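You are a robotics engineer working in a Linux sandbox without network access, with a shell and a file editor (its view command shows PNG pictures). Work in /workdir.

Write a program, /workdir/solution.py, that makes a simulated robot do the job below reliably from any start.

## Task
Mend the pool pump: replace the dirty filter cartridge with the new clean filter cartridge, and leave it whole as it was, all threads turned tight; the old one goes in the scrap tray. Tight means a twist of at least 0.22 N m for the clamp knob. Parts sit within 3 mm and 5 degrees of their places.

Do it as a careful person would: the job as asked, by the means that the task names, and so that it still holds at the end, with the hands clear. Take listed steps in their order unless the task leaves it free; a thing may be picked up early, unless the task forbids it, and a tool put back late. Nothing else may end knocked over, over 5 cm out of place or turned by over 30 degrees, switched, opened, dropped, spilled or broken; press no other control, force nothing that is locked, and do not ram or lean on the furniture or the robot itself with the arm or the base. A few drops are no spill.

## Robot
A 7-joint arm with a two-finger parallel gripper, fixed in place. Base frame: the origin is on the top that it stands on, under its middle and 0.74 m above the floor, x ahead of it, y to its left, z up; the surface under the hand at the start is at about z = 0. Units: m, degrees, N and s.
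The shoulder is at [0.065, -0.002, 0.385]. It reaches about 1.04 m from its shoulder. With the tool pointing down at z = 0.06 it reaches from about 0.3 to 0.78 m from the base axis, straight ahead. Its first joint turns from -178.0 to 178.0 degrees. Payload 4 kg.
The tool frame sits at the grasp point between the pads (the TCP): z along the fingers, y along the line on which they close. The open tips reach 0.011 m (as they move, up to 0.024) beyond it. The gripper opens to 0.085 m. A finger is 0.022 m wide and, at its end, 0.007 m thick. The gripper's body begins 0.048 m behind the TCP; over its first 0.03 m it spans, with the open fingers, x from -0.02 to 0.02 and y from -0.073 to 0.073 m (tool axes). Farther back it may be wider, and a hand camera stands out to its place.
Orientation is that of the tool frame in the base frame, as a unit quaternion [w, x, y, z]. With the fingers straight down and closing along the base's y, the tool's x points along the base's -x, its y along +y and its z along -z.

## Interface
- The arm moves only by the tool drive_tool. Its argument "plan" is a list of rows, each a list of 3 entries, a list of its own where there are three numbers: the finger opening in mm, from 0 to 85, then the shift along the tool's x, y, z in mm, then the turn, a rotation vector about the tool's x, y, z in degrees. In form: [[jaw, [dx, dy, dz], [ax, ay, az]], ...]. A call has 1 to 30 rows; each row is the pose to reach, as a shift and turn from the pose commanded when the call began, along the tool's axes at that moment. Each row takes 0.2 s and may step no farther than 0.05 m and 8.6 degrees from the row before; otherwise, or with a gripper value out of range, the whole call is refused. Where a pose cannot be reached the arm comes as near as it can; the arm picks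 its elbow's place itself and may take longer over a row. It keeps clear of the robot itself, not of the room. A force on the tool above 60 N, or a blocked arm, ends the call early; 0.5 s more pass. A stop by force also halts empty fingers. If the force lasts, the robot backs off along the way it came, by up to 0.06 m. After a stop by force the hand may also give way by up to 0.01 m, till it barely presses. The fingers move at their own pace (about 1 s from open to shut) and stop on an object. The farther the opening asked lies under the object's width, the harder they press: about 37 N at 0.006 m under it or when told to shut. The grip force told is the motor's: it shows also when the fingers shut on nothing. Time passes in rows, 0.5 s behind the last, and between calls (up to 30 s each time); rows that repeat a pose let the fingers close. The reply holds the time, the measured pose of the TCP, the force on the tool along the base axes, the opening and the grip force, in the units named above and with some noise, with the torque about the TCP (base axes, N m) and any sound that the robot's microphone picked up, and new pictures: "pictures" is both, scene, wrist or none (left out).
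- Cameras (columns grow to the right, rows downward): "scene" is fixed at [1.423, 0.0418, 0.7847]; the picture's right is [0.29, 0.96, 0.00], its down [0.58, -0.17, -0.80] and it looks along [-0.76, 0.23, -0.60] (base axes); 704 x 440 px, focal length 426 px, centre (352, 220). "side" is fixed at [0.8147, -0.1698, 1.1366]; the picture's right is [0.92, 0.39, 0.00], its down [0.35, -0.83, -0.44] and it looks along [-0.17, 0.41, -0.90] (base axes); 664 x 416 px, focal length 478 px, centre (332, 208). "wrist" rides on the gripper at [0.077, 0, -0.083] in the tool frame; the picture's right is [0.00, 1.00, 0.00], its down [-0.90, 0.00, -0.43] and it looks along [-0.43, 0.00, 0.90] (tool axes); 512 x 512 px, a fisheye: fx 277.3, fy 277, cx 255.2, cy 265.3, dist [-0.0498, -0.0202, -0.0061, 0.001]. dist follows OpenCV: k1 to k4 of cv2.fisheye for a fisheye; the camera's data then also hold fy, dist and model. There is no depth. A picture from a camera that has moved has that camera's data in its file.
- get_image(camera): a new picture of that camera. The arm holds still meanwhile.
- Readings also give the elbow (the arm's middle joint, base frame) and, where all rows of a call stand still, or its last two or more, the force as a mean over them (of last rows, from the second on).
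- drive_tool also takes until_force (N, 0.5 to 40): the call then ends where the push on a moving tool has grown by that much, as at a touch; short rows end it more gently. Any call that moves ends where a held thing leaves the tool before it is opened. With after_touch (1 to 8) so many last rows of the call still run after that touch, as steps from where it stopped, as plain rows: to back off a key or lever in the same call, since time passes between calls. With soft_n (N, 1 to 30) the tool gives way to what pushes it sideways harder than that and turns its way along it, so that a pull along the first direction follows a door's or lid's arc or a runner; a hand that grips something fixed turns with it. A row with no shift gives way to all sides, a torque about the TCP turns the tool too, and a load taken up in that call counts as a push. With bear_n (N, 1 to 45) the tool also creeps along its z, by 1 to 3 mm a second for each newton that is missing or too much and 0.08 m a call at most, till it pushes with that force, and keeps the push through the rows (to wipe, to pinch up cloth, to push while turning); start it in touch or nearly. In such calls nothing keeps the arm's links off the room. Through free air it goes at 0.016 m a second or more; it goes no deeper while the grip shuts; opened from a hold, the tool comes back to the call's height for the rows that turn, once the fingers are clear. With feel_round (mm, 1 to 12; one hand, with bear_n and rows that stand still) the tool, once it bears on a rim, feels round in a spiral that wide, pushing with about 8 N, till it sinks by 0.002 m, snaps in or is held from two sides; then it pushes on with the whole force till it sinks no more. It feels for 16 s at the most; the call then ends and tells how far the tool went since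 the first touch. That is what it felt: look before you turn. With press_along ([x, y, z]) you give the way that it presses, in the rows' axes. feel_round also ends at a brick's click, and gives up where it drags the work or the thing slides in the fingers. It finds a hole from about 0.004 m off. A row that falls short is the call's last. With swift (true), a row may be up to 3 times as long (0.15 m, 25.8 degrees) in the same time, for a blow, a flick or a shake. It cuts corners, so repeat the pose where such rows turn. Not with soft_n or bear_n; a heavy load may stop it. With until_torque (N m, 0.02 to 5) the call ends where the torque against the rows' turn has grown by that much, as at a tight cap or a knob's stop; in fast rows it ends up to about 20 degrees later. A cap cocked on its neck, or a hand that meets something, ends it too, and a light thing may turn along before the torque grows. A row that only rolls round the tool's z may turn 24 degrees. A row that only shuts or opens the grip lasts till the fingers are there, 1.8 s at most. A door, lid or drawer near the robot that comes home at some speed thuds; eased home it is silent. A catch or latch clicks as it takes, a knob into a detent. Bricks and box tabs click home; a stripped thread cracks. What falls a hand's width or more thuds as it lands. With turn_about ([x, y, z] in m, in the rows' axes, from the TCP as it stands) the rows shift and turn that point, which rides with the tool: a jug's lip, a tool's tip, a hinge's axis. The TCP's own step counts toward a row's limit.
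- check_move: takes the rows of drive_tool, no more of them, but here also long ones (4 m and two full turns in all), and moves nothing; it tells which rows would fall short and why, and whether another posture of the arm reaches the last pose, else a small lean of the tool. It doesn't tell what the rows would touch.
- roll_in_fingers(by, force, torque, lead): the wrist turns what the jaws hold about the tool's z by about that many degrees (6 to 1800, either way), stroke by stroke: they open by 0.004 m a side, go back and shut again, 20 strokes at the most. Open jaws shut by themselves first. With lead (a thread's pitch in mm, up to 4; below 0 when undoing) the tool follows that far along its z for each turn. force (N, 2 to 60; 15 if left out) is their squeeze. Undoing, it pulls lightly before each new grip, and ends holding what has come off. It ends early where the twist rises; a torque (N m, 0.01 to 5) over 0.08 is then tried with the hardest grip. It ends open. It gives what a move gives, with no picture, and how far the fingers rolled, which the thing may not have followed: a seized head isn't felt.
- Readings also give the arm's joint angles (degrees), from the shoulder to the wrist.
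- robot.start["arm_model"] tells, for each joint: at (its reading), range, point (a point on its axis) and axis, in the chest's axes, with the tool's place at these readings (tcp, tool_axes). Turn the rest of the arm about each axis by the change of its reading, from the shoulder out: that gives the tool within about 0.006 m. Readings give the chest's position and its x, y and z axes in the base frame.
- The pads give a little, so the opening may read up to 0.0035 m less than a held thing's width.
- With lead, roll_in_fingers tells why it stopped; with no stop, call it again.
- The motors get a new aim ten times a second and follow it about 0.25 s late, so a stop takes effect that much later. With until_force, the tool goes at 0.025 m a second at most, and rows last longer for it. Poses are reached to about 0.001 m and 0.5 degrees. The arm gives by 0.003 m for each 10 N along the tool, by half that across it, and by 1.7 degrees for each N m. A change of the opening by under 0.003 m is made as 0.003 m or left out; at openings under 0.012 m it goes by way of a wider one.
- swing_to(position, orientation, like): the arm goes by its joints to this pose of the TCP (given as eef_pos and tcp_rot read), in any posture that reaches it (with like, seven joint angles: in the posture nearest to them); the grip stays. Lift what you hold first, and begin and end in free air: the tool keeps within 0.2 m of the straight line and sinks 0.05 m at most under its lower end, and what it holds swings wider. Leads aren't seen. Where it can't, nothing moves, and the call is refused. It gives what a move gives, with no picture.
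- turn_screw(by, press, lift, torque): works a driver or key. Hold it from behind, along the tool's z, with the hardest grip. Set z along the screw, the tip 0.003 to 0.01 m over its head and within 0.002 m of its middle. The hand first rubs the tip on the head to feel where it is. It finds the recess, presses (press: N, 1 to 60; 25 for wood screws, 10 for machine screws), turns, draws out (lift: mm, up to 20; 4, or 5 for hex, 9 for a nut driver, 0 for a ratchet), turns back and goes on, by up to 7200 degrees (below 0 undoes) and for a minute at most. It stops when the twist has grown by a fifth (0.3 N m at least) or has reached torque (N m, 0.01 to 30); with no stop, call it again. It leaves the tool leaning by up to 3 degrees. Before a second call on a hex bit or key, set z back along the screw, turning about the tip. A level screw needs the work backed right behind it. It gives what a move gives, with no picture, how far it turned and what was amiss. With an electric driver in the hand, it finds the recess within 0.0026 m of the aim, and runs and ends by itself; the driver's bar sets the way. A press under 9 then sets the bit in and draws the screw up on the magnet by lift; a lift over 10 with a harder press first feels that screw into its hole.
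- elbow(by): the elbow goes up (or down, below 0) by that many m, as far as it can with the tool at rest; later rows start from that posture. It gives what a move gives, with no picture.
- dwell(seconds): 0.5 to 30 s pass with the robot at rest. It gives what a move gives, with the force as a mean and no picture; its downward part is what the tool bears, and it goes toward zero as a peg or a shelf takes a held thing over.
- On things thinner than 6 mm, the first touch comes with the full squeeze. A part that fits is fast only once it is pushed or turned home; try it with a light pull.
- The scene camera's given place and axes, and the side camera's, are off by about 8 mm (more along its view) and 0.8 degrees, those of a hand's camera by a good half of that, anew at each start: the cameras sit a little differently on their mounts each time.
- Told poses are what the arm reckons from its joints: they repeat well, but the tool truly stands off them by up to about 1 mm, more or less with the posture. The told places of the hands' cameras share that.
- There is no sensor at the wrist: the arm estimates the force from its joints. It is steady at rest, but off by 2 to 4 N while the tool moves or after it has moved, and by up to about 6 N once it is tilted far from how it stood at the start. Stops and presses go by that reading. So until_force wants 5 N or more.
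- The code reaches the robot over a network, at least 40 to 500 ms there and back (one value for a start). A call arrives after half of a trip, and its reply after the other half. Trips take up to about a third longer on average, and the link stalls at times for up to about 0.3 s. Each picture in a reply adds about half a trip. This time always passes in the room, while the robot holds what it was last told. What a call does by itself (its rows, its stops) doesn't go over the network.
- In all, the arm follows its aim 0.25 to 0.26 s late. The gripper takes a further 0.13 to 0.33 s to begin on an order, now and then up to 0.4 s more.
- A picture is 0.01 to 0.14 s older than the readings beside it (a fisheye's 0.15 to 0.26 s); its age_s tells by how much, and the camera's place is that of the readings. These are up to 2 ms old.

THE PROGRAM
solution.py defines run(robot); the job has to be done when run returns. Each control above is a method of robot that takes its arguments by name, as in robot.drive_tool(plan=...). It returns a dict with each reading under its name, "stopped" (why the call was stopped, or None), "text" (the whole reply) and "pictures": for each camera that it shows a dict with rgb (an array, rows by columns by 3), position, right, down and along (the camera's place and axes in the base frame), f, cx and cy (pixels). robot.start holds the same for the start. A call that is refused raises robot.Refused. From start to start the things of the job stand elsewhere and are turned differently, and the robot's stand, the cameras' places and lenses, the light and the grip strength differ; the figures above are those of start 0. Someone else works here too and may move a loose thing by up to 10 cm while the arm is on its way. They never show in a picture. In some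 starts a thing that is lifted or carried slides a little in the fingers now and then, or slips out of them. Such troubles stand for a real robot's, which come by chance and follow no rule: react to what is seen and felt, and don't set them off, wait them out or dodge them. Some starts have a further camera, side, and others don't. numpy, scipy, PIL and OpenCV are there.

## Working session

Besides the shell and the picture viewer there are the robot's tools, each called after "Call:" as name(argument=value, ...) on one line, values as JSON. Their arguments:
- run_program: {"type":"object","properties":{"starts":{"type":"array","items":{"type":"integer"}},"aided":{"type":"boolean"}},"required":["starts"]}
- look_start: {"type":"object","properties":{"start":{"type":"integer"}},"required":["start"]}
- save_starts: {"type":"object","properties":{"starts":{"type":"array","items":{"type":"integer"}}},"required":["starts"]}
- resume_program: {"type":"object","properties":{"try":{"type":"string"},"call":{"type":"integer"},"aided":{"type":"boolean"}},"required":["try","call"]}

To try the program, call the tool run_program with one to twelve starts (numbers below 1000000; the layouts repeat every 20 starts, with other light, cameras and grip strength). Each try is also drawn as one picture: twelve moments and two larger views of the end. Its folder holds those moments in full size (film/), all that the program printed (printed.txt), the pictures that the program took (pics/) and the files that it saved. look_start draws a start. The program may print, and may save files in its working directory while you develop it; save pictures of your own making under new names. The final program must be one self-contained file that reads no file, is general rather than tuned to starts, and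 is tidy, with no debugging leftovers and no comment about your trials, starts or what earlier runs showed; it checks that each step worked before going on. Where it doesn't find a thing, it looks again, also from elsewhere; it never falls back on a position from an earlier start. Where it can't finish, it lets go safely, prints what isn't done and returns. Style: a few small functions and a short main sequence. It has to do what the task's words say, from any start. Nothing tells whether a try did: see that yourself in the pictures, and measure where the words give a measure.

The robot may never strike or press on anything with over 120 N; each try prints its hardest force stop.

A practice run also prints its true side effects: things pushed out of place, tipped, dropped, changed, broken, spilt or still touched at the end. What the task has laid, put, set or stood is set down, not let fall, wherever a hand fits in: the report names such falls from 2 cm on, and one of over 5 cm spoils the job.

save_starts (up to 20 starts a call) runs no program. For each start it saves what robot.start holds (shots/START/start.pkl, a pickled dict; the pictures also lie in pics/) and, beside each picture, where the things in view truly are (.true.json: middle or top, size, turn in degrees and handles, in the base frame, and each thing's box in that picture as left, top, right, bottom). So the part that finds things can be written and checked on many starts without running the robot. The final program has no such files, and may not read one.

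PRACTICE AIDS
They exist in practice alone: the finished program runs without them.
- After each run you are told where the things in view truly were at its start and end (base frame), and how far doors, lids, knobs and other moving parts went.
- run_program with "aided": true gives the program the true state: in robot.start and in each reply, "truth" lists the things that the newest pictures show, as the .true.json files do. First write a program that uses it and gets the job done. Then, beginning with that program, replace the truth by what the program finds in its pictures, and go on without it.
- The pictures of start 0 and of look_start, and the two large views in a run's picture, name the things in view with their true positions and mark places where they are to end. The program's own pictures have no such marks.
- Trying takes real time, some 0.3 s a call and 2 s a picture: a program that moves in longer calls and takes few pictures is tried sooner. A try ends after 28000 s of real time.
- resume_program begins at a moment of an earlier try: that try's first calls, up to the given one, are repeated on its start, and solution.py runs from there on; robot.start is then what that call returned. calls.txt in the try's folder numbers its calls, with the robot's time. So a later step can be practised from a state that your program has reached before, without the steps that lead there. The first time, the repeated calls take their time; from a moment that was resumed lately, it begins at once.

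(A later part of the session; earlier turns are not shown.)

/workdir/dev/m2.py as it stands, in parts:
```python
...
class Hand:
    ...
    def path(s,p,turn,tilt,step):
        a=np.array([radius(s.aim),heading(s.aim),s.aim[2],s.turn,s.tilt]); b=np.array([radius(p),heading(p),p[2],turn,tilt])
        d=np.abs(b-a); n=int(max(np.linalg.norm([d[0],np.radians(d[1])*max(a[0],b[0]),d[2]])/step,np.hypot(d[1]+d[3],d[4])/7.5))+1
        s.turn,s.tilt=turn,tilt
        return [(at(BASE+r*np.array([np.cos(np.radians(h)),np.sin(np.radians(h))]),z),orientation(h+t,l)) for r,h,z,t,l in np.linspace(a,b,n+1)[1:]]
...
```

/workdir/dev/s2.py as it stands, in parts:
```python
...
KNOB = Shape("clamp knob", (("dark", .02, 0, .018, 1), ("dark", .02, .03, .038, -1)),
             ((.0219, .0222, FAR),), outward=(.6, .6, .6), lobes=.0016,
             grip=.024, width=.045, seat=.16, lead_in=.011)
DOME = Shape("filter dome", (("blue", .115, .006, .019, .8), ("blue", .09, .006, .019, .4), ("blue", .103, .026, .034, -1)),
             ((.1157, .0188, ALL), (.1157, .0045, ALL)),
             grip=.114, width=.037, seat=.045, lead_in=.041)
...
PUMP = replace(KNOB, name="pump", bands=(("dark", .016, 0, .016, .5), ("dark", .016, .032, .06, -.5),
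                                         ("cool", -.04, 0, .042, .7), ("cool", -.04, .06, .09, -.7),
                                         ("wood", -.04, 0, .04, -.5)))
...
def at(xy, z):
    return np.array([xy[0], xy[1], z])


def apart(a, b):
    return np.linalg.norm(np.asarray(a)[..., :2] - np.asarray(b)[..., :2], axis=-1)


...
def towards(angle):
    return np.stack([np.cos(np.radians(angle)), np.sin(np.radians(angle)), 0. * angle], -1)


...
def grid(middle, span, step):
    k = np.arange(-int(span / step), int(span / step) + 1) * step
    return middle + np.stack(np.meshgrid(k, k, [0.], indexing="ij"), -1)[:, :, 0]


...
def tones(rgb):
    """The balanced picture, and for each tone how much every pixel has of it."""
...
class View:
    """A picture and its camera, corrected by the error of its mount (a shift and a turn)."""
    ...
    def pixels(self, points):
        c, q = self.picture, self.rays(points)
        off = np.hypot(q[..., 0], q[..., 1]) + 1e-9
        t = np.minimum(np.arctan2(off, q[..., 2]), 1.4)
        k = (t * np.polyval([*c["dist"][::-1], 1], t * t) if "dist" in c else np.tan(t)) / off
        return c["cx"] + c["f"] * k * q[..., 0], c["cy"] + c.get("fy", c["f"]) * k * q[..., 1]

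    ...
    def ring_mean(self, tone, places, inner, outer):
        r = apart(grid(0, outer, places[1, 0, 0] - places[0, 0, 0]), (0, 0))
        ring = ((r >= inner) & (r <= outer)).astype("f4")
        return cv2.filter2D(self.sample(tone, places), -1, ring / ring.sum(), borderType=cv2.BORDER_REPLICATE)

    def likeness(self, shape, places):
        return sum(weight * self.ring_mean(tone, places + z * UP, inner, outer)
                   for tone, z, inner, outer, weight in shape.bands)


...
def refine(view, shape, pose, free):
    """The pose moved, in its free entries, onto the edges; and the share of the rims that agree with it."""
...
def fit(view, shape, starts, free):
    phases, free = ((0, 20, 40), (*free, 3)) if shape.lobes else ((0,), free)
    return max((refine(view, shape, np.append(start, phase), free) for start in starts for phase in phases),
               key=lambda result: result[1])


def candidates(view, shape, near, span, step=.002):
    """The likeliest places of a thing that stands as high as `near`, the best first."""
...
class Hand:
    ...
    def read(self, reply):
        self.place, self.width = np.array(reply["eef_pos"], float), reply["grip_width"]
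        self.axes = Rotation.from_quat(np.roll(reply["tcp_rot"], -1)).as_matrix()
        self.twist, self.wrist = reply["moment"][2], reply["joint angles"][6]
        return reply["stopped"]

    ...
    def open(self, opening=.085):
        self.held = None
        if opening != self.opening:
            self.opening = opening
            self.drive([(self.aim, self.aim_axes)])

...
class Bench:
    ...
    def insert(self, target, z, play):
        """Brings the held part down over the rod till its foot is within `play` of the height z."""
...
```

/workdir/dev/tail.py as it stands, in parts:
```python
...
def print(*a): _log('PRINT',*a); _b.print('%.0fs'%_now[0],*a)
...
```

```bash
cd /workdir; cat dev/mont.py; cat > dev/vw.py <<'E'
import pickle,cv2,numpy as np,importlib.util,sys
sys.path.insert(0,'/workdir/dev')
from mont import mont
def load(run):
    V=pickle.load(open(f'/workdir/runs/{run}/views.pkl','rb'))
    return V
def pic(v):
    p=dict(v['pic']); p['rgb']=cv2.imdecode(p['rgb'],1); return p
def view(S,v): return S.View(pic(v),v['mount'])
E
cat > /tmp/a.py <<'E'
import sys; sys.path.insert(0,'/workdir/dev')
from vw import *; import s2 as S
ims=[]
for r,near in (('26',[.2745,.4993,.16]),('22',[.4767,-.0881,.16]),('28',[.5002,.2751,.16]),('31',[.477,-.088,.16]),('24',[.513,-.124,.16])):
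    V=load('010_start'+r); v=view(S,V[7]); near=np.array(near)
    g=S.grid(near,.17,.002); sc=v.likeness(S.KNOB,g); m=S.apart(g,near)<.01
    print(r,'score at knob',sc[m].max(),'max',sc.max(),[round(float(v.ring_mean('dark',g+.02*S.UP,a,b)[85,85]),2) for a,b in((0,.018),(.03,.038))], S.fit(v,S.KNOB,[near],(0,1))[1])
    u,w=v.pixels(near+.02*S.UP); u,w=int(u),int(w)
    crop=lambda a:cv2.resize(a[w-90:w+90,u-90:u+90],(270,270))
    print('  knob rgb',v.tones['rgb'][w-5:w+5,u-5:u+5].mean((0,1)).round(2), 'raw', v.picture['rgb'][w-5:w+5,u-5:u+5].mean((0,1)).round(0))
    ims+=[crop(v.picture['rgb']),crop(np.dstack([v.tones['dark']*255]*3).astype('u1'))]
ims=ims[::2]+ims[1::2]
cv2.imwrite('/workdir/v/a.png',np.vstack([np.hstack(ims[:5]),np.hstack(ims[5:])])[...,::-1])
E
python /tmp/a.py
```

```text
import sys,pickle,cv2,numpy as np
def mont(ims,n,out,s=1):
    h,w=ims[0].shape[:2]
    ims=[cv2.resize(m,(int(w*s),int(h*s)),interpolation=cv2.INTER_CUBIC if s>1 else cv2.INTER_AREA) for m in ims]
    while len(ims)%n: ims.append(np.zeros_like(ims[0]))
    cv2.imwrite(out,np.vstack([np.hstack(ims[r:r+n]) for r in range(0,len(ims),n)]))
if __name__=='__main__':
    L=pickle.load(open(sys.argv[1]+'/log.pkl','rb')); tags=sys.argv[4:]
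    ims=[]
    for e in L:
        if tags and e['tag'] not in tags: continue
        m=e['pic']['rgb'][...,::-1].copy(); cv2.putText(m,e['tag'],(5,20),0,.7,(0,255,0),2); ims.append(m)
    mont(ims,int(sys.argv[2]),'v/m.jpg',float(sys.argv[3]))
26 score at knob 0.7566451 max 0.7566451 [1.0, 0.37] 1.0
  knob rgb [0.53 0.49 0.45] raw [65. 59. 54.]
22 score at knob 0.6331976 max 0.6331976 [1.0, 0.47] 0.987012987012987
  knob rgb [0.54 0.5  0.46] raw [87. 80. 72.]
28 score at knob 0.67439437 max 0.67439437 [1.0, 0.45] 1.0
  knob rgb [0.48 0.45 0.43] raw [55. 51. 48.]
31 score at knob 0.7041881 max 0.7041881 [1.0, 0.43] 0.961038961038961
  knob rgb [0.49 0.46 0.44] raw [58. 54. 50.]
24 score at knob 0.6736078 max 0.6736078 [1.0, 0.45] 0.987012987012987
  knob rgb [0.54 0.5  0.47] raw [82. 75. 71.]
```

View /workdir/v/a.png

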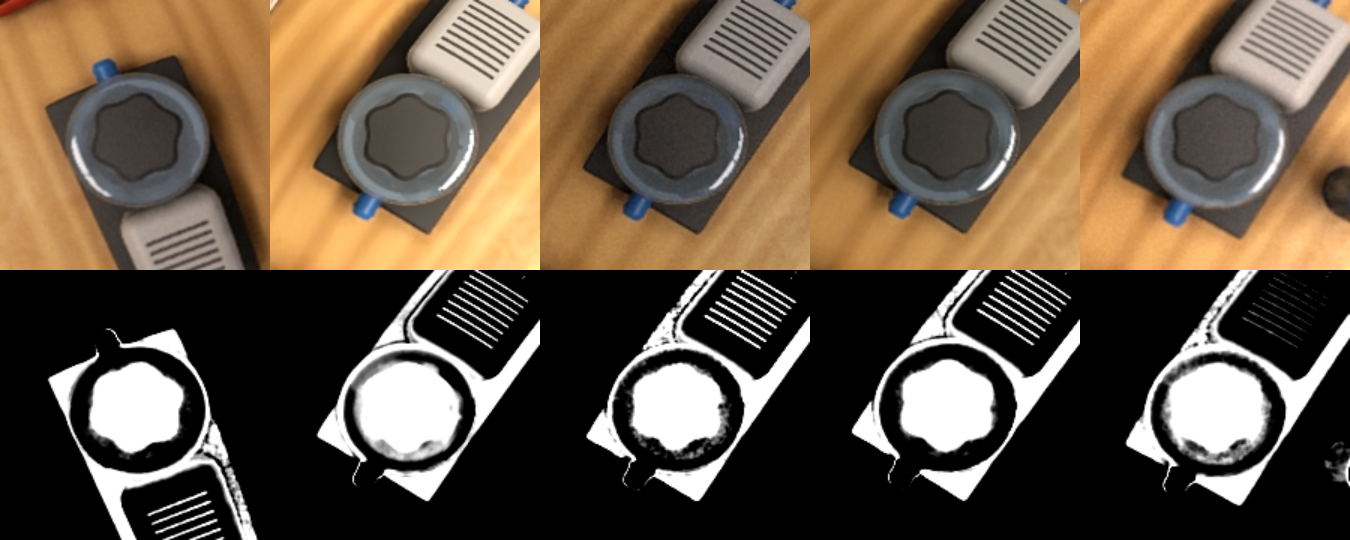

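```bash
cd /workdir; for r in 27 31; do echo == $r; grep -v -E "   fit" runs/010_start$r/trace.txt | cut -c1-190 | grep -B8 -A7 "left the tool"; done; for r in runs/010_*; do echo $r $(grep held_place $r/trace.txt | python3 -c "
import sys,re
for l in sys.stdin:
    a=re.findall(r'\[([^\]]*)\]',l); print('%.0f'%(float(a[1].split()[2])-float(a[0].split()[2])),end=' ')"); done
```

```text
== 27
 174.2 locate v11 filter dome [499.9 274.9  45. ] 0.13  -> [500.3 274.9  45. ] 
 174.2 bare_spot   -> [470.3 449.9   0. ] 
 176.0 open   -> None w 85.1 Mz 0.12
 180.0 locate v12 filter dome [500.3 274.9  45. ] 0.012  -> [499.8 274.7  45. ] 
 184.9 locate v13 filter dome [499.8 274.7  45. ] 0.012  -> [500.3 275.2  45. ] 
 187.0 open  0.022  -> None w 36.8 Mz 0.22
 188.2 take_hold  filter dome [500.3 275.2  45. ]  -> None [ -0.1   0.4 114.9]
 190.1 clear_turn  [470.3 449.9 114. ]  -> -90 
 190.8 STOP stopped in row 1: the held thing left the tool; the commanded pose is  [0.5, 0.2751, 0.1956] [0.1, 0.4, -0.3]
 190.8 PRINT Setback: the filter dome slipped out of the fingers.
 192.7 open   -> None w 84.8 Mz -0.05
 197.0 locate v15 filter dome [500.3 274.9  45. ] 0.13  -> [500.1 274.4  45. ] 
 197.0 bare_spot   -> [470.1 449.4   0. ] 
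 197.0 open   -> None w 84.8 Mz -0.04
 201.5 locate v16 filter dome [500.1 274.4  45. ] 0.012  -> [499.9 274.5  45. ] 
 206.5 locate v17 filter dome [499.9 274.5  45. ] 0.012  -> [500.  274.8  45. ] 
--
 328.5 ==== STEP <lambda>
 331.8 locate v40 filter dome [470.9 448.9   0. ] 0.13  -> [471.  448.9   0. ] 
 333.3 open   -> None w 85.1 Mz 0.15
 333.3 clear_turn  [471.  448.9 114. ]  -> 0 
 338.0 locate v41 filter dome [471.  448.9   0. ] 0.012  -> [470.8 448.6   0. ] 
 342.9 locate v42 filter dome [470.8 448.6   0. ] 0.012  -> [470.8 448.9   0. ] 
 345.2 open  0.022  -> None w 35.2 Mz 0.12
 346.4 take_hold  filter dome [470.8 448.9   0. ]  -> None [ -0.2  -0.2 114.6]
 351.2 STOP stopped in row 1: the held thing left the tool; the commanded pose is  [0.4703, 0.4408, 0.3126] [-0.3, -0.4, 1.5]
 351.2 SOUND heard: thud
 351.2 PRINT Setback: the filter dome slipped out of the fingers.
 353.1 open   -> None w 84.8 Mz 0.17
 355.8 locate v44 filter dome [471.  448.9   0. ] 0.13  -> None 
 359.1 locate v45 filter dome [500.7 274.4  45. ] 0.13  -> [497.5 274.1  92.5] 
 359.1 open   -> None w 84.8 Mz -0.06
 363.1 locate v46 filter dome [497.5 274.1  92.5] 0.012  -> None 
== 31
 198.8 locate v15 filter dome [477.5 -88.6  45. ] 0.13  -> [477.3 -88.8  45. ] 
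 198.8 bare_spot   -> [ 347.3 -213.8    0. ] 
 200.7 open   -> None w 85.3 Mz 0.07
 205.0 locate v16 filter dome [477.3 -88.8  45. ] 0.012  -> [477.5 -88.6  45. ] 
 210.1 locate v17 filter dome [477.5 -88.6  45. ] 0.012  -> [477.9 -88.4  45. ] 
 212.5 open  0.022  -> None w 37.3 Mz 0.10
 213.8 take_hold  filter dome [477.9 -88.4  45. ]  -> None [  0.5  -0.1 114.1]
 215.8 clear_turn  [ 347.3 -213.8  114. ]  -> 0 
 216.5 STOP stopped in row 1: the held thing left the tool; the commanded pose is  [0.4774, -0.0883, 0.1951] [1.0, 0.0, 0.6]
 216.5 PRINT Setback: the filter dome slipped out of the fingers.
 218.5 open   -> None w 85.3 Mz 0.10
 223.1 locate v19 filter dome [477.3 -88.8  45. ] 0.13  -> [477.4 -88.8  45. ] 
 223.1 bare_spot   -> [ 347.4 -213.8    0. ] 
 223.1 open   -> None w 85.3 Mz 0.07
 227.8 locate v20 filter dome [477.4 -88.8  45. ] 0.012  -> [477.6 -88.5  45. ] 
 232.9 locate v21 filter dome [477.6 -88.5  45. ] 0.012  -> [478.  -88.2  45. ] 
runs/010_start22
runs/010_start23 0 0 -0 0 1 -0
runs/010_start24 0 0 -0 1 -0 0
runs/010_start25 0 -0 0 0 0 -0 -1
runs/010_start26
runs/010_start27 0 0 0 0
runs/010_start28
runs/010_start29 -0 0 -3 0 0 0
runs/010_start30 0 -0 0 0 0 -0
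runs/010_start31 0 0 0 -0 22 -0
runs/010_start32 -0 0 0 0 5 0 -0
runs/010_start33 0 0 -0 0 0 0 -0
```

View /workdir/runs/010_start27/film.png

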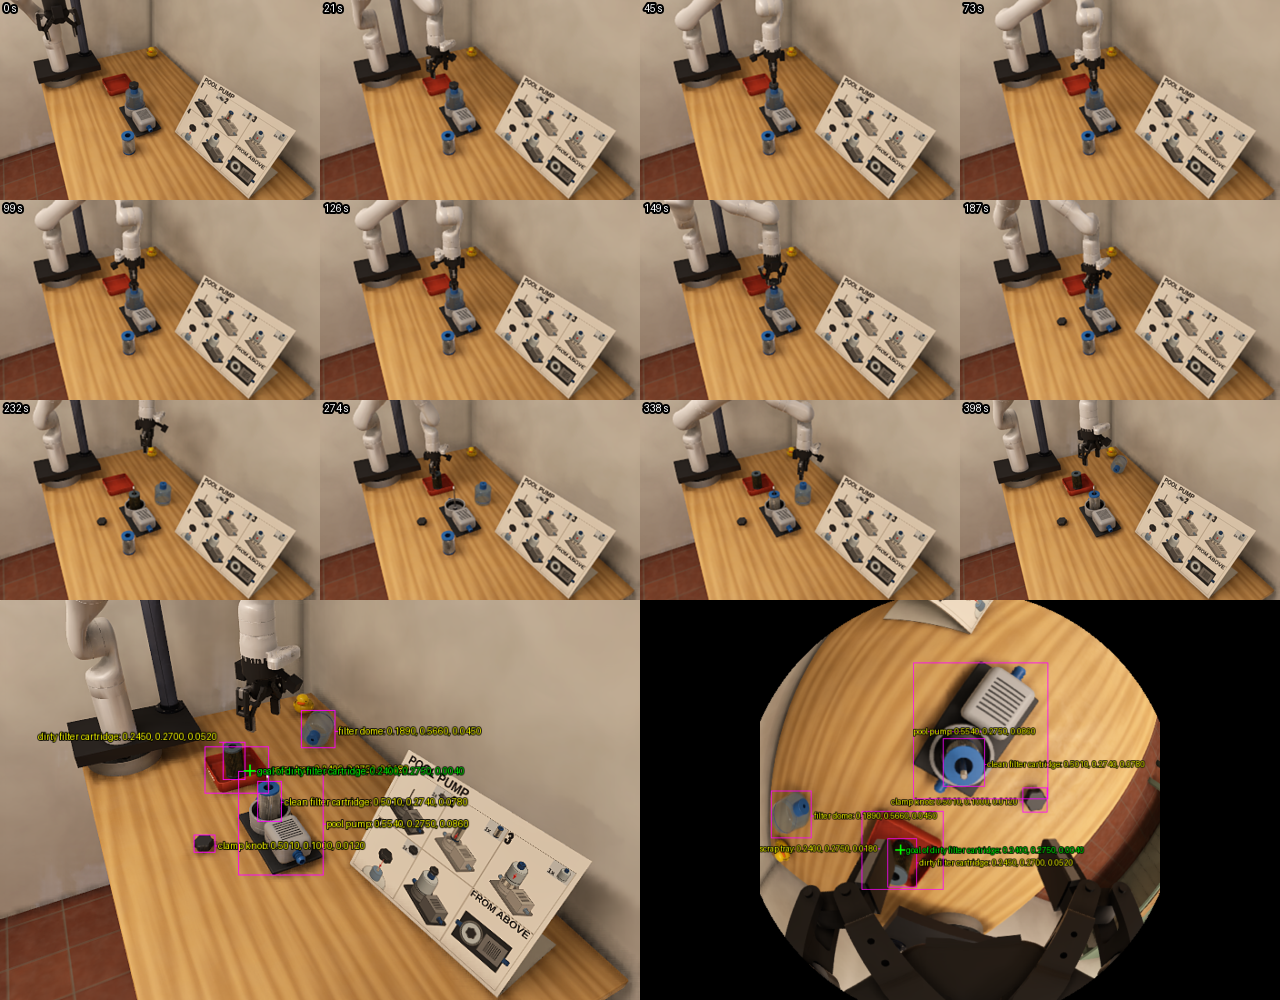

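```bash
cd /workdir; grep -h "open  0.022" runs/009*/trace.txt runs/010*/trace.txt | awk '{printf "%s ", $7}'; echo; grep -B14 -A4 "held_place.*" runs/010_start31/trace.txt | grep -A22 "take_hold  filter dome \[34" | cut -c1-170; python - <<'E'
import pickle,numpy as np,glob
for r in sorted(glob.glob('runs/00[78]_*')):
    try: L=pickle.load(open(r+'/log.pkl','rb'))
    except Exception: continue
    rows=[];prev=None
    for e in L:
        if e['w']>.058: prev=None; continue
        best=None
        for t in e['truth']:
            if t['name'] in('clamp knob','filter dome','dirty filter cartridge','clean filter cartridge'):
                w={'clamp knob':.045,'filter dome':.037}.get(t['name'],.053)
                m=np.array(t['middle']); q=(m-e['p'])@e['R']
                if abs(w-e['w'])<.004 and np.linalg.norm(m-e['p'])<.09: best=(t['name'],m[2]-e['p'][2])
        if best:
            if prev and prev[0]==best[0] and abs(best[1]-prev[1])>.003: rows.append('%s %s->%s t%.1f-%.1f(grip %.1f) z%.3f->%.3f d%.0f'%(best[0][:9],prev[2],e['tag'],prev[3],e['t'],t0,prev[4],e['p'][2],1e3*(prev[1]-best[1])))
            if not prev or prev[0]!=best[0]: t0=e['t']
            prev=(*best,e['tag'],e['t'],e['p'][2])
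    if rows: print(r); print('   '+'\n   '.join(rows))
E
```

```text
36.7 36.7 36.5 36.5 36.3 36.3 35.1 35.1 36.4 37.2 36.4 36.4 36.8 35.2 35.2 35.2 35.2 35.5 35.5 37.3 35.1 35.1 36.9 36.4 35.2 35.2 Traceback (most recent call last):
  File "<stdin>", line 10, in <module>
TypeError: string indices must be integers, not 'str'
```

```bash
cd /workdir; grep "filter dome\|pump's bowl\|held_place" runs/010_start31/trace.txt | grep -v "   fit" | tail -12 | cut -c1-150; python - <<'E'
import pickle,numpy as np,glob
L=pickle.load(open('runs/008_start1/log.pkl','rb'))
print(L[20]['truth']); print([e['tag'] for e in L])
E
```

```text
 256.0 locate v24 filter dome [ 347.4 -213.8    0. ] 0.13  -> [ 346.7 -213.8    0. ] 
 296.6 held_place   -> [310.1 100.    3.7] slide [310.1 100.    3.7] err [0.2 0.  0. ]
 338.4 locate v41 pump's bowl [477.4 -88.8   0. ] 0.13  -> [477.4 -89.    0. ] 
 347.3 held_place   -> [477.9 -88.9  29.9] slide [477.9 -88.9  29.8] err [ 0.  -0.1  0. ]
 358.0 locate v44 filter dome [ 346.7 -213.8    0. ] 0.13  -> [ 346.5 -213.8    0. ] 
 364.4 locate v45 filter dome [ 346.5 -213.8    0. ] 0.012  -> [ 347.1 -214.1    0. ] 
 369.5 locate v46 filter dome [ 347.1 -214.1    0. ] 0.012  -> [ 347.3 -214.1    0. ] 
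 373.1 take_hold  filter dome [ 347.3 -214.1    0. ]  -> None [  0.2   0.5 114.4]
 380.6 locate v48 pump's bowl [477.4 -89.    0. ] 0.13  -> [477.3 -88.6   0. ] 
 390.1 held_place   -> [477.5 -88.6  22.6] slide [477.5 -88.6  45.1] err [0.1 0.  0. ]
 397.1 locate v50 filter dome [477.3 -88.6  45. ] 0.13  -> [476.6 -88.8  45. ] 
 433.3 held_place   -> [476.2 -88.5 167.2] slide [476.2 -88.5 167.1] err [0. 0. 0.]
{'clean filter cartridge': {'name': 'clean filter cartridge', 'centre': [0.749, -0.273, 0.048], 'size': [0.054, 0.054, 0.095], 'yaw': 111.0, 'tilt': 0, 'foot_top_z': [0.0, 0.095]}, 'filter dome': {'name': 'filter dome', 'centre': [0.336, -0.159, 0.058], 'size': [0.09, 0.09, 0.115], 'yaw': -60.0, 'tilt': 0, 'foot_top_z': [0.0, 0.115], 'handles': [[0.336, -0.159, 0.103]]}, 'clamp knob': {'name': 'clamp knob', 'centre': [0.549, 0.053, 0.012], 'size': [0.046, 0.046, 0.024], 'yaw': -82.0, 'tilt': 0, 'foot_top_z': [0.0, 0.024]}, 'dirty filter cartridge': {'name': 'dirty filter cartridge', 'centre': [0.513, -0.124, 0.078], 'size': [0.054, 0.054, 0.095], 'yaw': -45.0, 'tilt': 0, 'foot_top_z': [0.03, 0.125]}, 'scrap dish': {'name': 'scrap dish', 'top': [0.329, 0.06, 0.004], 'size': [0.144, 0.144], 'yaw': -45.0}, 'pool pump': {'name': 'pool pump', 'centre': [0.55, -0.162, 0.086], 'size': [0.267, 0.13, 0.171], 'yaw': -45.0, 'tilt': 0, 'foot_top_z': [0.0, 0.171]}, 'scrap tray': {'name': 'scrap tray', 'centre': [0.329, 0.06, 0.018], 'size': [0.15, 0.15, 0.035], 'yaw': -45.0, 'tilt': 0, 'foot_top_z': [0.0, 0.035]}}
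['survey', 'cal', 'cal', 'cal', 'cal', 'cal', 'undo', 'pull', 'undo', 'koff', 'kup', 'K1low', 'K1touch', 'K1left', 'D1hover', 'D1at', 'D1grip', 'D1l1', 'D1l2', 'D1low', 'D1touch', 'D1left', 'Ohover', 'Oat', 'Ogrip', 'Ol1', 'Ol2', 'Olow', 'Otouch', 'Oleft', 'Nhover', 'Nat', 'Ngrip', 'Nl1', 'Nl2', 'Nlook', 'Nover', 'Nnear', 'Ntouch', 'Nleft', 'D2hover', 'D2at', 'D2grip', 'D2l1', 'D2l2', 'D2look', 'D2over', 'D2near', 'D2touch', 'D2left', 'K2hover', 'K2at', 'K2grip', 'K2l1', 'K2l2', 'K2look', 'K2over', 'K2near', 'K2touch', 'do', 'do', 'do', 'end']
```

```bash
cd /workdir; python - <<'E'
import pickle,numpy as np,glob
N={'K':'clamp knob','D':'filter dome','O':'dirty filter cartridge','N':'clean filter cartridge'}
for r in sorted(glob.glob('runs/00[78]_*')):
    try: L=pickle.load(open(r+'/log.pkl','rb'))
    except Exception: continue
    rows=[];prev=None
    for e in L:
        tag=e['tag']; k='K' if tag in('koff','kup') else tag[0]
        if k not in N or e['w']>.058 or N[k] not in e['truth']: prev=None; continue
        d=e['truth'][N[k]]['centre'][2]-e['p'][2]
        if prev and abs(d-prev[1])>.003: rows.append('%s->%s dt %.1f..%.1f z%.3f->%.3f d%.0f'%(prev[2],tag,prev[3]-t0,e['t']-t0,prev[4],e['p'][2],1e3*(prev[1]-d)))
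        if not prev: t0=e['t']
        prev=(k,d,tag,e['t'],e['p'][2])
    if rows: print(r); print('   '+'\n   '.join(rows))
E
```

```text
runs/007_start10
   D1l1->D1l2 dt 2.0..4.3 z0.191->0.306 d7
runs/007_start13
   D1l1->D1l2 dt 1.6..3.5 z0.191->0.305 d6
runs/007_start2
   D2grip->D2l1 dt 0.0..1.4 z0.119->0.146 d39
   D2l1->D2l2 dt 1.4..3.7 z0.146->0.305 d159
   D2over->D2near dt 6.8..9.2 z0.304->0.210 d-94
   D2near->D2touch dt 9.2..12.9 z0.210->0.155 d-56
runs/007_start6
   Ngrip->Nl1 dt 0.0..1.8 z0.096->0.126 d30
   Nl1->Nl2 dt 1.8..4.7 z0.126->0.304 d179
   Nover->Nnear dt 9.1..13.5 z0.305->0.182 d-123
   Nnear->Ntouch dt 13.5..16.5 z0.182->0.146 d-36
   D2l2->D2look dt 0.0..3.8 z0.088->0.305 d218
   D2over->D2near dt 5.3..8.6 z0.304->0.210 d-94
   D2near->D2touch dt 8.6..12.6 z0.210->0.155 d-55
runs/008_start12
   Ol1->Ol2 dt 1.7..3.8 z0.159->0.272 d143
runs/008_start9
   D1l2->D1low dt 3.6..7.2 z0.305->0.141 d9
   Nnear->Ntouch dt 10.7..13.3 z0.156->0.131 d4
   D2l1->D2l2 dt 1.5..3.8 z0.146->0.305 d6
   D2l2->D2look dt 3.8..5.8 z0.305->0.305 d11
```

```bash
cd /workdir; for r in 23 24 25 29 30 31 32 33; do echo == $r $(grep -A400 "STEP tighten" runs/010_start$r/trace.txt | grep -E "roll|open  0.03|withstands|crack" | sed '/withstands/q' | tail -12 | sed -E 's/.*(roll|open) .*-> (True|False|None) (turn|w) ([-0-9.]+) Mz (.*)/\2:\4:\5/; s/False://; s/None/w/' | cut -c1-20); done; grep -h SOUND runs/010*/trace.txt | sort -k3 | cut -c8- | uniq -c; grep -A3 -B3 feel_down runs/010*/trace.txt | grep -v "  fit" | cut -c10-150; grep "   fit.*(2,)" runs/010*/trace.txt | awk '{print $4,$5,$NF}' | sed 's/^v[0-9]* //' | sort | awk '{a[$1]=a[$1]" "$2}END{for(k in a)print k,a[k]}'
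```

```text
== 23 w:45.5:0.21 -140:0.11 140:0.18 w:43.9:0.19 True:55:-0.27 30:0.09 w:45.2:0.20 26:0.21 22:0.41 18:0.63 14:1.00 829.5 PRINT The kno
== 24 -140:0.07 140:-0.05 w:44.8:0.02 -140:-0.02 140:-0.01 w:45.6:0.05 True:116:-0.64 30:0.05 w:45.2:-0.03 26:0.64 22:0.73 560.7 PRINT The kno
== 25 w:45.6:0.31 26:0.08 22:0.33 18:0.26 14:0.13 10:0.27 6:0.18 2:0.44 -2:0.46 -6:0.70 -10:0.69 521.1 PRINT The kno
== 29 -140:-0.11 140:-0.07 w:45.2:-0.10 True:61:-0.69 30:-0.02 w:44.1:0.42 26:0.36 22:0.47 18:0.28 14:1.00 10:0.87 590.2 PRINT The kno
== 30 140:0.13 w:45.2:0.13 -140:0.01 140:-0.09 w:44.1:-0.08 True:65:-0.30 30:-0.04 w:44.8:-0.16 26:-0.06 22:0.59 18:0.59 505.6 PRINT The kno
== 31 -140:0.02 140:0.13 w:44.0:0.19 -140:0.01 140:0.13 w:45.6:0.10 True:46:-0.39 30:-0.06 w:45.6:0.21 26:0.42 22:0.35 562.0 PRINT The kno
== 32 w:44.5:-0.18 True:65:-0.38 30:-0.03 w:44.5:0.39 26:0.00 22:-0.19 18:0.08 14:-0.09 10:0.45 6:0.61 2:0.77 524.4 PRINT The kno
== 33 w:45.2:-0.03 True:58:-0.47 30:-0.01 w:45.2:-0.03 26:0.49 22:0.33 18:0.30 14:0.66 10:0.13 6:0.86 2:1.03 529.0 PRINT The kno
      1 SOUND heard: thud
start25/trace.txt- 370.6 held_place   -> [ 513.6 -124.7  171.3] slide [ 513.6 -124.7  170.8] err [ 0.4 -1.   0.1]
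start25/trace.txt- 370.6 lower  [ 513.1 -124.   167.5] {'lead_in': 0.011} -> 0.003824 
start25/trace.txt- 381.6 STOP stopped in row 3: it sank and bears again, or is held from two sides;  [0.5132, -0.1239, 0.1914] [0.1, 1.7, 1.3
start25/trace.txt: 381.6 feel_down   -> None [ 513.2 -123.9  191.4]
start25/trace.txt- 382.8 held_place   -> [ 512.5 -123.3  167.5] slide [ 512.5 -123.3  166.8] err [0.1 0.  0. ]
start25/trace.txt- 386.2 roll  -140  -> False turn -140 Mz 0.01

start32/trace.txt- 376.9 held_place   -> [ 514.1 -123.6  171.3] slide [ 514.1 -123.6  171.3] err [ 0.3 -0.7  0.4]
start32/trace.txt- 376.9 lower  [ 514.1 -122.6  167.5] {'lead_in': 0.011} -> 0.00382 
start32/trace.txt- 386.2 STOP stopped in row 3: it sank and bears again, or is held from two sides;  [0.5132, -0.1227, 0.1917] [-1.5, 0.1, 1.
start32/trace.txt: 386.2 feel_down   -> None [ 513.2 -122.7  191.7]
start32/trace.txt- 387.4 held_place   -> [ 512.7 -122.5  167.4] slide [ 512.7 -122.5  167.2] err [0. 0. 0.]
start32/trace.txt- 391.0 roll  -140  -> False turn -140 Mz -0.11

start33/trace.txt- 384.1 held_place   -> [275.8 501.4 171.3] slide [275.8 501.4 171.3] err [0.3 0.4 0.2]
start33/trace.txt- 384.1 lower  [275.8 500.5 167.5] {'lead_in': 0.011} -> 0.003823 
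start33/trace.txt- 394.0 STOP stopped in row 3: it sank and bears again, or is held from two sides;  [0.2754, 0.4998, 0.1918] [-0.3, -1.3, 1.
start33/trace.txt: 394.0 feel_down   -> None [275.4 499.8 191.8]
start33/trace.txt- 395.2 held_place   -> [275.2 499.5 167.5] slide [275.2 499.5 167.4] err [0.  0.1 0. ]
start33/trace.txt- 399.0 roll  -140  -> False turn -140 Mz 0.06
dirty  0.51 0.71 0.73 0.73 0.73 0.75 0.76 0.76 0.87
clean  0.63 0.65 0.67 0.68 0.72 0.73 0.77 0.78 0.85
filter  0.51 0.53 0.55 0.58 0.61 0.63 0.64 0.66 0.66 0.67 0.70 0.71 0.74 0.78 0.81 0.82 0.82
clamp  0.70 0.76 0.80 0.80 0.80 0.80 0.80 0.81 0.82 0.82 0.83 0.83 0.85 0.85 0.87 0.87 0.87 0.91 0.91 0.93 0.93 0.93 0.96 0.98 0.98 1.00 1.00
```

```bash
cd /workdir; cat > solution.py <<'E'
import numpy as np
def run(robot):
    for name,f in (('dwell.5',lambda:robot.dwell(seconds=.5)),('dwell2',lambda:robot.dwell(seconds=2)),('row1',lambda:robot.drive_tool(plan=[[85,[0,0,0],[0,0,0]]])),
                   ('roll',lambda:robot.drive_tool(plan=[[85,[0,0,0],[0,0,4]]])),('roll6',lambda:robot.drive_tool(plan=[[85,[0,0,0],[0,0,-4]]]*6))):
        R=[f() for _ in range(14)]; m=np.array([r['moment'][2] for r in R]); print(name,m.round(2).tolist(),m.std().round(3))
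    print(R[-1]['text'])
E
```

```text
(no output)
```

Call:
run_program(starts=[31], aided=true)

```text
start 31: the program ran to its end; ended at 112 s after 70 calls; force stops 0; side effects: none; picture: runs/011_start31/film.png
truly, at the start (base frame, m): clean filter cartridge middle [0.613, -0.3, 0.048], turned -40.0 degrees; filter dome middle [0.477, -0.088, 0.103], turned -45.0 degrees; clamp knob middle [0.477, -0.088, 0.172], turned -45.0 degrees; dirty filter cartridge middle [0.477, -0.088, 0.078], turned -45.0 degrees; scrap dish top [0.293, 0.096, 0.004], turned -45.0 degrees; pool pump middle [0.515, -0.126, 0.086], turned -45.0 degrees
truly, at the end (base frame, m): clean filter cartridge middle [0.613, -0.3, 0.048], turned -40.0 degrees; filter dome middle [0.477, -0.088, 0.103], turned -45.0 degrees; clamp knob middle [0.477, -0.088, 0.172], turned -45.0 degrees; dirty filter cartridge middle [0.477, -0.088, 0.078], turned -45.0 degrees; scrap dish top [0.293, 0.096, 0.004], turned -45.0 degrees; pool pump middle [0.515, -0.126, 0.086], turned -45.0 degrees
dwell.5 [-0.02, -0.01, -0.01, -0.01, -0.02, -0.01, -0.01, -0.02, -0.01, -0.01, -0.02, -0.02, -0.02, -0.01] 0.005
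dwell2 [-0.02, -0.02, -0.02, -0.01, -0.02, -0.02, -0.02, -0.02, -0.02, -0.02, -0.02, -0.02, -0.03, -0.02] 0.004
row1 [-0.01, -0.02, -0.01, -0.01, -0.01, -0.01, -0.01, -0.01, -0.01, -0.01, 0.0, -0.01, 0.0, 0.0] 0.005
roll [-0.08, -0.06, 0.17, 0.14, 0.11, -0.01, 0.08, 0.14, -0.03, 0.09, 0.13, 0.06, 0.28, 0.13] 0.095
roll6 [-0.01, -0.01, 0.01, 0.16, 0.04, 0.09, 0.03, 0.01, 0.09, 0.2, 0.12, 0.11, 0.11, 0.11] 0.063
time: 111.7
eef_pos: [0.4745, -0.2652, 0.3952]
tcp_rot: [-0.002, 0.001, 1.0, 0.0]
ft_force: [-0.1, -1.2, -0.1]
mean force: [-0.05, -1.08, -0.14]
moment: [0.3, 0.0, 0.11]
grip_width: 0.0853
gripper_force: 0.1
joint angles: [-2.3, 31.8, 53.2, 76.1, -25.0, 84.3, -126.4]
elbow: [0.2859, -0.017, 0.74]
joints allow a turn about the tool's z of: [70.0, -330.0]
chest position: [-0.0001, -0.0001, 0.3848]
chest axes: [[1.0, 0.0, 0.0], [0.0, 1.0, 0.0], [0.0, 0.0, 1.0]]
```

```bash
cd /workdir; cat > /tmp/a.py <<'E'
import sys,glob,re; sys.path.insert(0,'/workdir/dev')
from vw import *; import s2 as S
from dataclasses import replace
var={'cur':S.KNOB.bands,'pump':S.PUMP.bands,
 'b':(("dark",.02,0,.02,1),("dark",.02,.025,.031,-1)),
 'c':(("dark",.02,0,.02,1),("dark",.02,.026,.032,-.7)),
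 'd':(("dark",.02,0,.022,1),("dark",.02,.024,.029,-1)),
 'e':(("dark",.02,0,.02,1),("cool",.02,0,.022,-1),("dark",.02,.025,.031,-.5),("cool",.02,.025,.031,.3))}
res={k:[] for k in var}
for r in sorted(glob.glob('runs/009*')+glob.glob('runs/010*')):
    T=open(r+'/trace.txt').read(); V=load(r[5:])
    P=np.array(re.search(r'mount_error.*\],\[(.*)\]\)',T).group(1).split(),float)/1e3
    for n,z in [(int(m.group(1)),float(m.group(2))/1e3) for m in re.finditer(r'locate v(\d+) clamp knob \[.* (160\. |167\.5)\] 0\.13',T)][:4]:
        v=view(S,V[n])
        for k,b in var.items():
            c=list(S.candidates(v,replace(S.KNOB,bands=b),S.at(P,z),.05)); 
            g=S.grid(S.at(P,z),.06,.002); sc=v.likeness(replace(S.KNOB,bands=b),g)[S.apart(g,P)<.012].max()
            res[k].append((min([S.apart(x,P) for x in c]+[.099])*1e3,sc))
for k in var: a=np.array(res[k]); print(k,len(a),'err',np.percentile(a[:,0],[50,80,90,100]).round(1),'score',np.percentile(a[:,1],[0,10,50]).round(2))
E
python /tmp/a.py; cat > /tmp/b.py <<'E'
import sys,glob,re; sys.path.insert(0,'/workdir/dev')
from vw import *; import s2 as S
V=load('010_start31'); v=view(S,V[49]); p=np.array([.4775,-.0886,.0451])
for s in np.arange(0,.025,.004): po,sh=S.refine(v,S.DOME,np.append(p-s*S.UP,0),(2,)); print(round(s*1e3),round(po[2]*1e3,1),round(sh,2))
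im=v.picture['rgb'].copy(); im=cv2.resize(im,None,fx=3,fy=3,interpolation=cv2.INTER_CUBIC)
for z,c in((.0451,(0,255,0)),(.0226,(255,0,0))):
  for zz,r,_ in S.DOME.rims:
    u,w=v.pixels(S.at(p,z+zz)+r*S.towards(np.arange(0,360,12.)))
    for a,b in zip(u,w): cv2.circle(im,(int(a*3+1),int(b*3+1)),1,c,-1)
cv2.imwrite('v/a.png',im[600:1300,400:1150,::-1])
E
python /tmp/b.py
```

```text
cur 56 err [ 6.   7.2  7.2 10. ] score [0.58 0.65 0.7 ]
pump 56 err [2.  2.8 2.8 6.3] score [0.67 0.7  0.72]
b 56 err [2.  2.  2.8 2.8] score [0.68 0.76 0.9 ]
c 56 err [2.  2.8 2.8 4. ] score [0.83 0.86 0.94]
d 56 err [0.  2.  2.  5.7] score [0.5  0.59 0.78]
e 56 err [0.  0.  2.  2.8] score [1.07 1.1  1.2 ]
0 45.5 0.49
4 45.5 0.49
8 38.2 0.28
12 30.6 0.35
16 30.2 0.39
20 22.6 0.48
24 22.6 0.47
```

View /workdir/v/a.png

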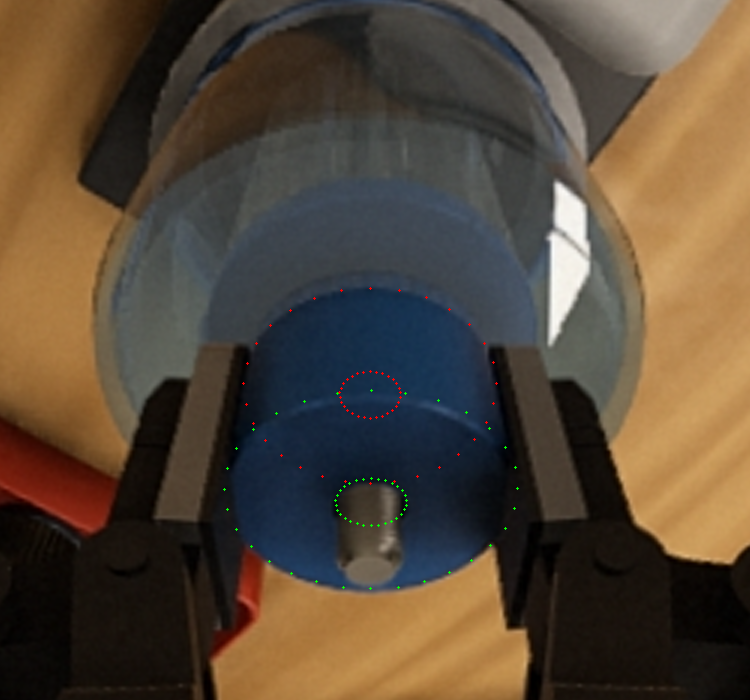

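```bash
cd /workdir; cat > /tmp/b.py <<'E'
import sys,glob,re; sys.path.insert(0,'/workdir/dev')
from vw import *; import s2 as S
from dataclasses import replace
D2=replace(S.DOME,rims=S.DOME.rims+((.0932,.0188,S.NEAR),))
out={}
for r in sorted(glob.glob('runs/009*')+glob.glob('runs/010*')):
    T=open(r+'/trace.txt').read(); V=load(r[5:])
    for m in re.finditer(r'fit v(\d+) filter dome (\(.*?\)) \[(.*?)\] ([.\d]+)',T):
        n,free,p,sh=int(m.group(1)),eval(m.group(2)),np.array(m.group(3).split(),float)/1e3,float(m.group(4))
        if sh<.5: continue
        v=view(S,V[n])
        if p[2]>.02 and p[2]<.03: p[2]=.045
        if free==(2,):
            R=[S.refine(v,D2,np.append(p-s*S.UP,0),(2,)) for s in np.arange(-.012,.025,.004)]
            good=max(x[1] for x in R if abs(x[0][2]-p[2])<.002); bad=max([0]+[x[1] for x in R if abs(x[0][2]-p[2])>.003])
            out.setdefault('hand',[]).append((sh,good,bad))
        else:
            po,s2=S.fit(v,D2,[p],free); out.setdefault((free,'pump' if p[2]>.02 else 'table',round(v.eye[2]-p[2],1)),[]).append((sh,s2,S.apart(po,p)*1e3))
for k,a in out.items(): a=np.array(a); print(k,len(a),'min',a.min(0).round(2),'med',np.median(a,0).round(2),'max',a.max(0).round(2))
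E
python /tmp/b.py
```

```text
((0, 1), 'pump', np.float64(0.3)) 30 min [0.73 0.76 0.01] med [0.84 0.83 0.06] max [0.9  0.89 0.21]
((0, 1), 'pump', np.float64(0.2)) 31 min [0.51 0.53 0.1 ] med [0.74 0.77 0.2 ] max [0.88 0.9  0.92]
hand 23 min [0.51 0.55 0.32] med [0.66 0.66 0.39] max [0.84 0.78 0.45]
((0, 1), 'table', np.float64(0.4)) 25 min [0.87 0.75 0.01] med [0.98 0.98 0.04] max [1.   1.   0.12]
((0, 1), 'table', np.float64(0.3)) 11 min [0.93 0.78 0.02] med [0.98 0.81 0.04] max [1.   0.84 0.11]
((0, 1), 'table', np.float64(0.2)) 26 min [0.7  0.63 0.03] med [0.94 0.79 0.08] max [0.99 0.91 0.32]
((0, 1), 'pump', np.float64(0.4)) 10 min [0.74 0.74 0.02] med [0.8  0.8  0.04] max [0.9  0.89 0.08]
((0, 1, 2), 'pump', np.float64(0.3)) 1 min [0.81 0.82 0.04] med [0.81 0.82 0.04] max [0.81 0.82 0.04]
```

```bash
cd /workdir; cat > /tmp/b.py <<'E'
import sys,glob,re; sys.path.insert(0,'/workdir/dev')
from vw import *; import s2 as S
from dataclasses import replace
data=[]
for r in sorted(glob.glob('runs/009*')+glob.glob('runs/010*')):
    T=open(r+'/trace.txt').read(); V=load(r[5:])
    for m in re.finditer(r'locate v(\d+) filter dome \[.*?\] 0.012  -> \[(.*?)\]',T):
        p=np.array(m.group(2).split(),float)/1e3; data.append((view(S,V[int(m.group(1))]),p))
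for z,r in ((None,0),(.0932,.0188),(.0932,.0195),(.092,.0188),(.094,.0188),(.095,.0188),(.096,.0188)):
    D2=replace(S.DOME,rims=S.DOME.rims+(((z,r,S.NEAR),) if z else ())); out={}
    for v,p in data: out.setdefault((p[2]>.02,v.eye[2]-p[2]>.23),[]).append(S.fit(v,D2,[p],(0,1))[1])
    print(z,r,' | '.join('%s%s %.2f %.2f'%('pump' if k[0] else 'table','H' if k[1] else 'L',min(a),np.median(a)) for k,a in out.items()))
E
python /tmp/b.py
```

```text
None 0 pumpH 0.73 0.83 | pumpL 0.73 0.79 | tableH 0.93 0.98 | tableL 0.93 0.97
0.0932 0.0188 pumpH 0.77 0.84 | pumpL 0.76 0.80 | tableH 0.78 0.81 | tableL 0.77 0.82
0.0932 0.0195 pumpH 0.78 0.85 | pumpL 0.74 0.80 | tableH 0.77 0.87 | tableL 0.80 0.87
0.092 0.0188 pumpH 0.78 0.85 | pumpL 0.78 0.83 | tableH 0.76 0.83 | tableL 0.83 0.88
0.094 0.0188 pumpH 0.71 0.76 | pumpL 0.66 0.70 | tableH 0.77 0.80 | tableL 0.76 0.79
0.095 0.0188 pumpH 0.61 0.69 | pumpL 0.62 0.66 | tableH 0.77 0.80 | tableL 0.76 0.79
0.096 0.0188 pumpH 0.60 0.69 | pumpL 0.60 0.66 | tableH 0.77 0.80 | tableL 0.76 0.79
```

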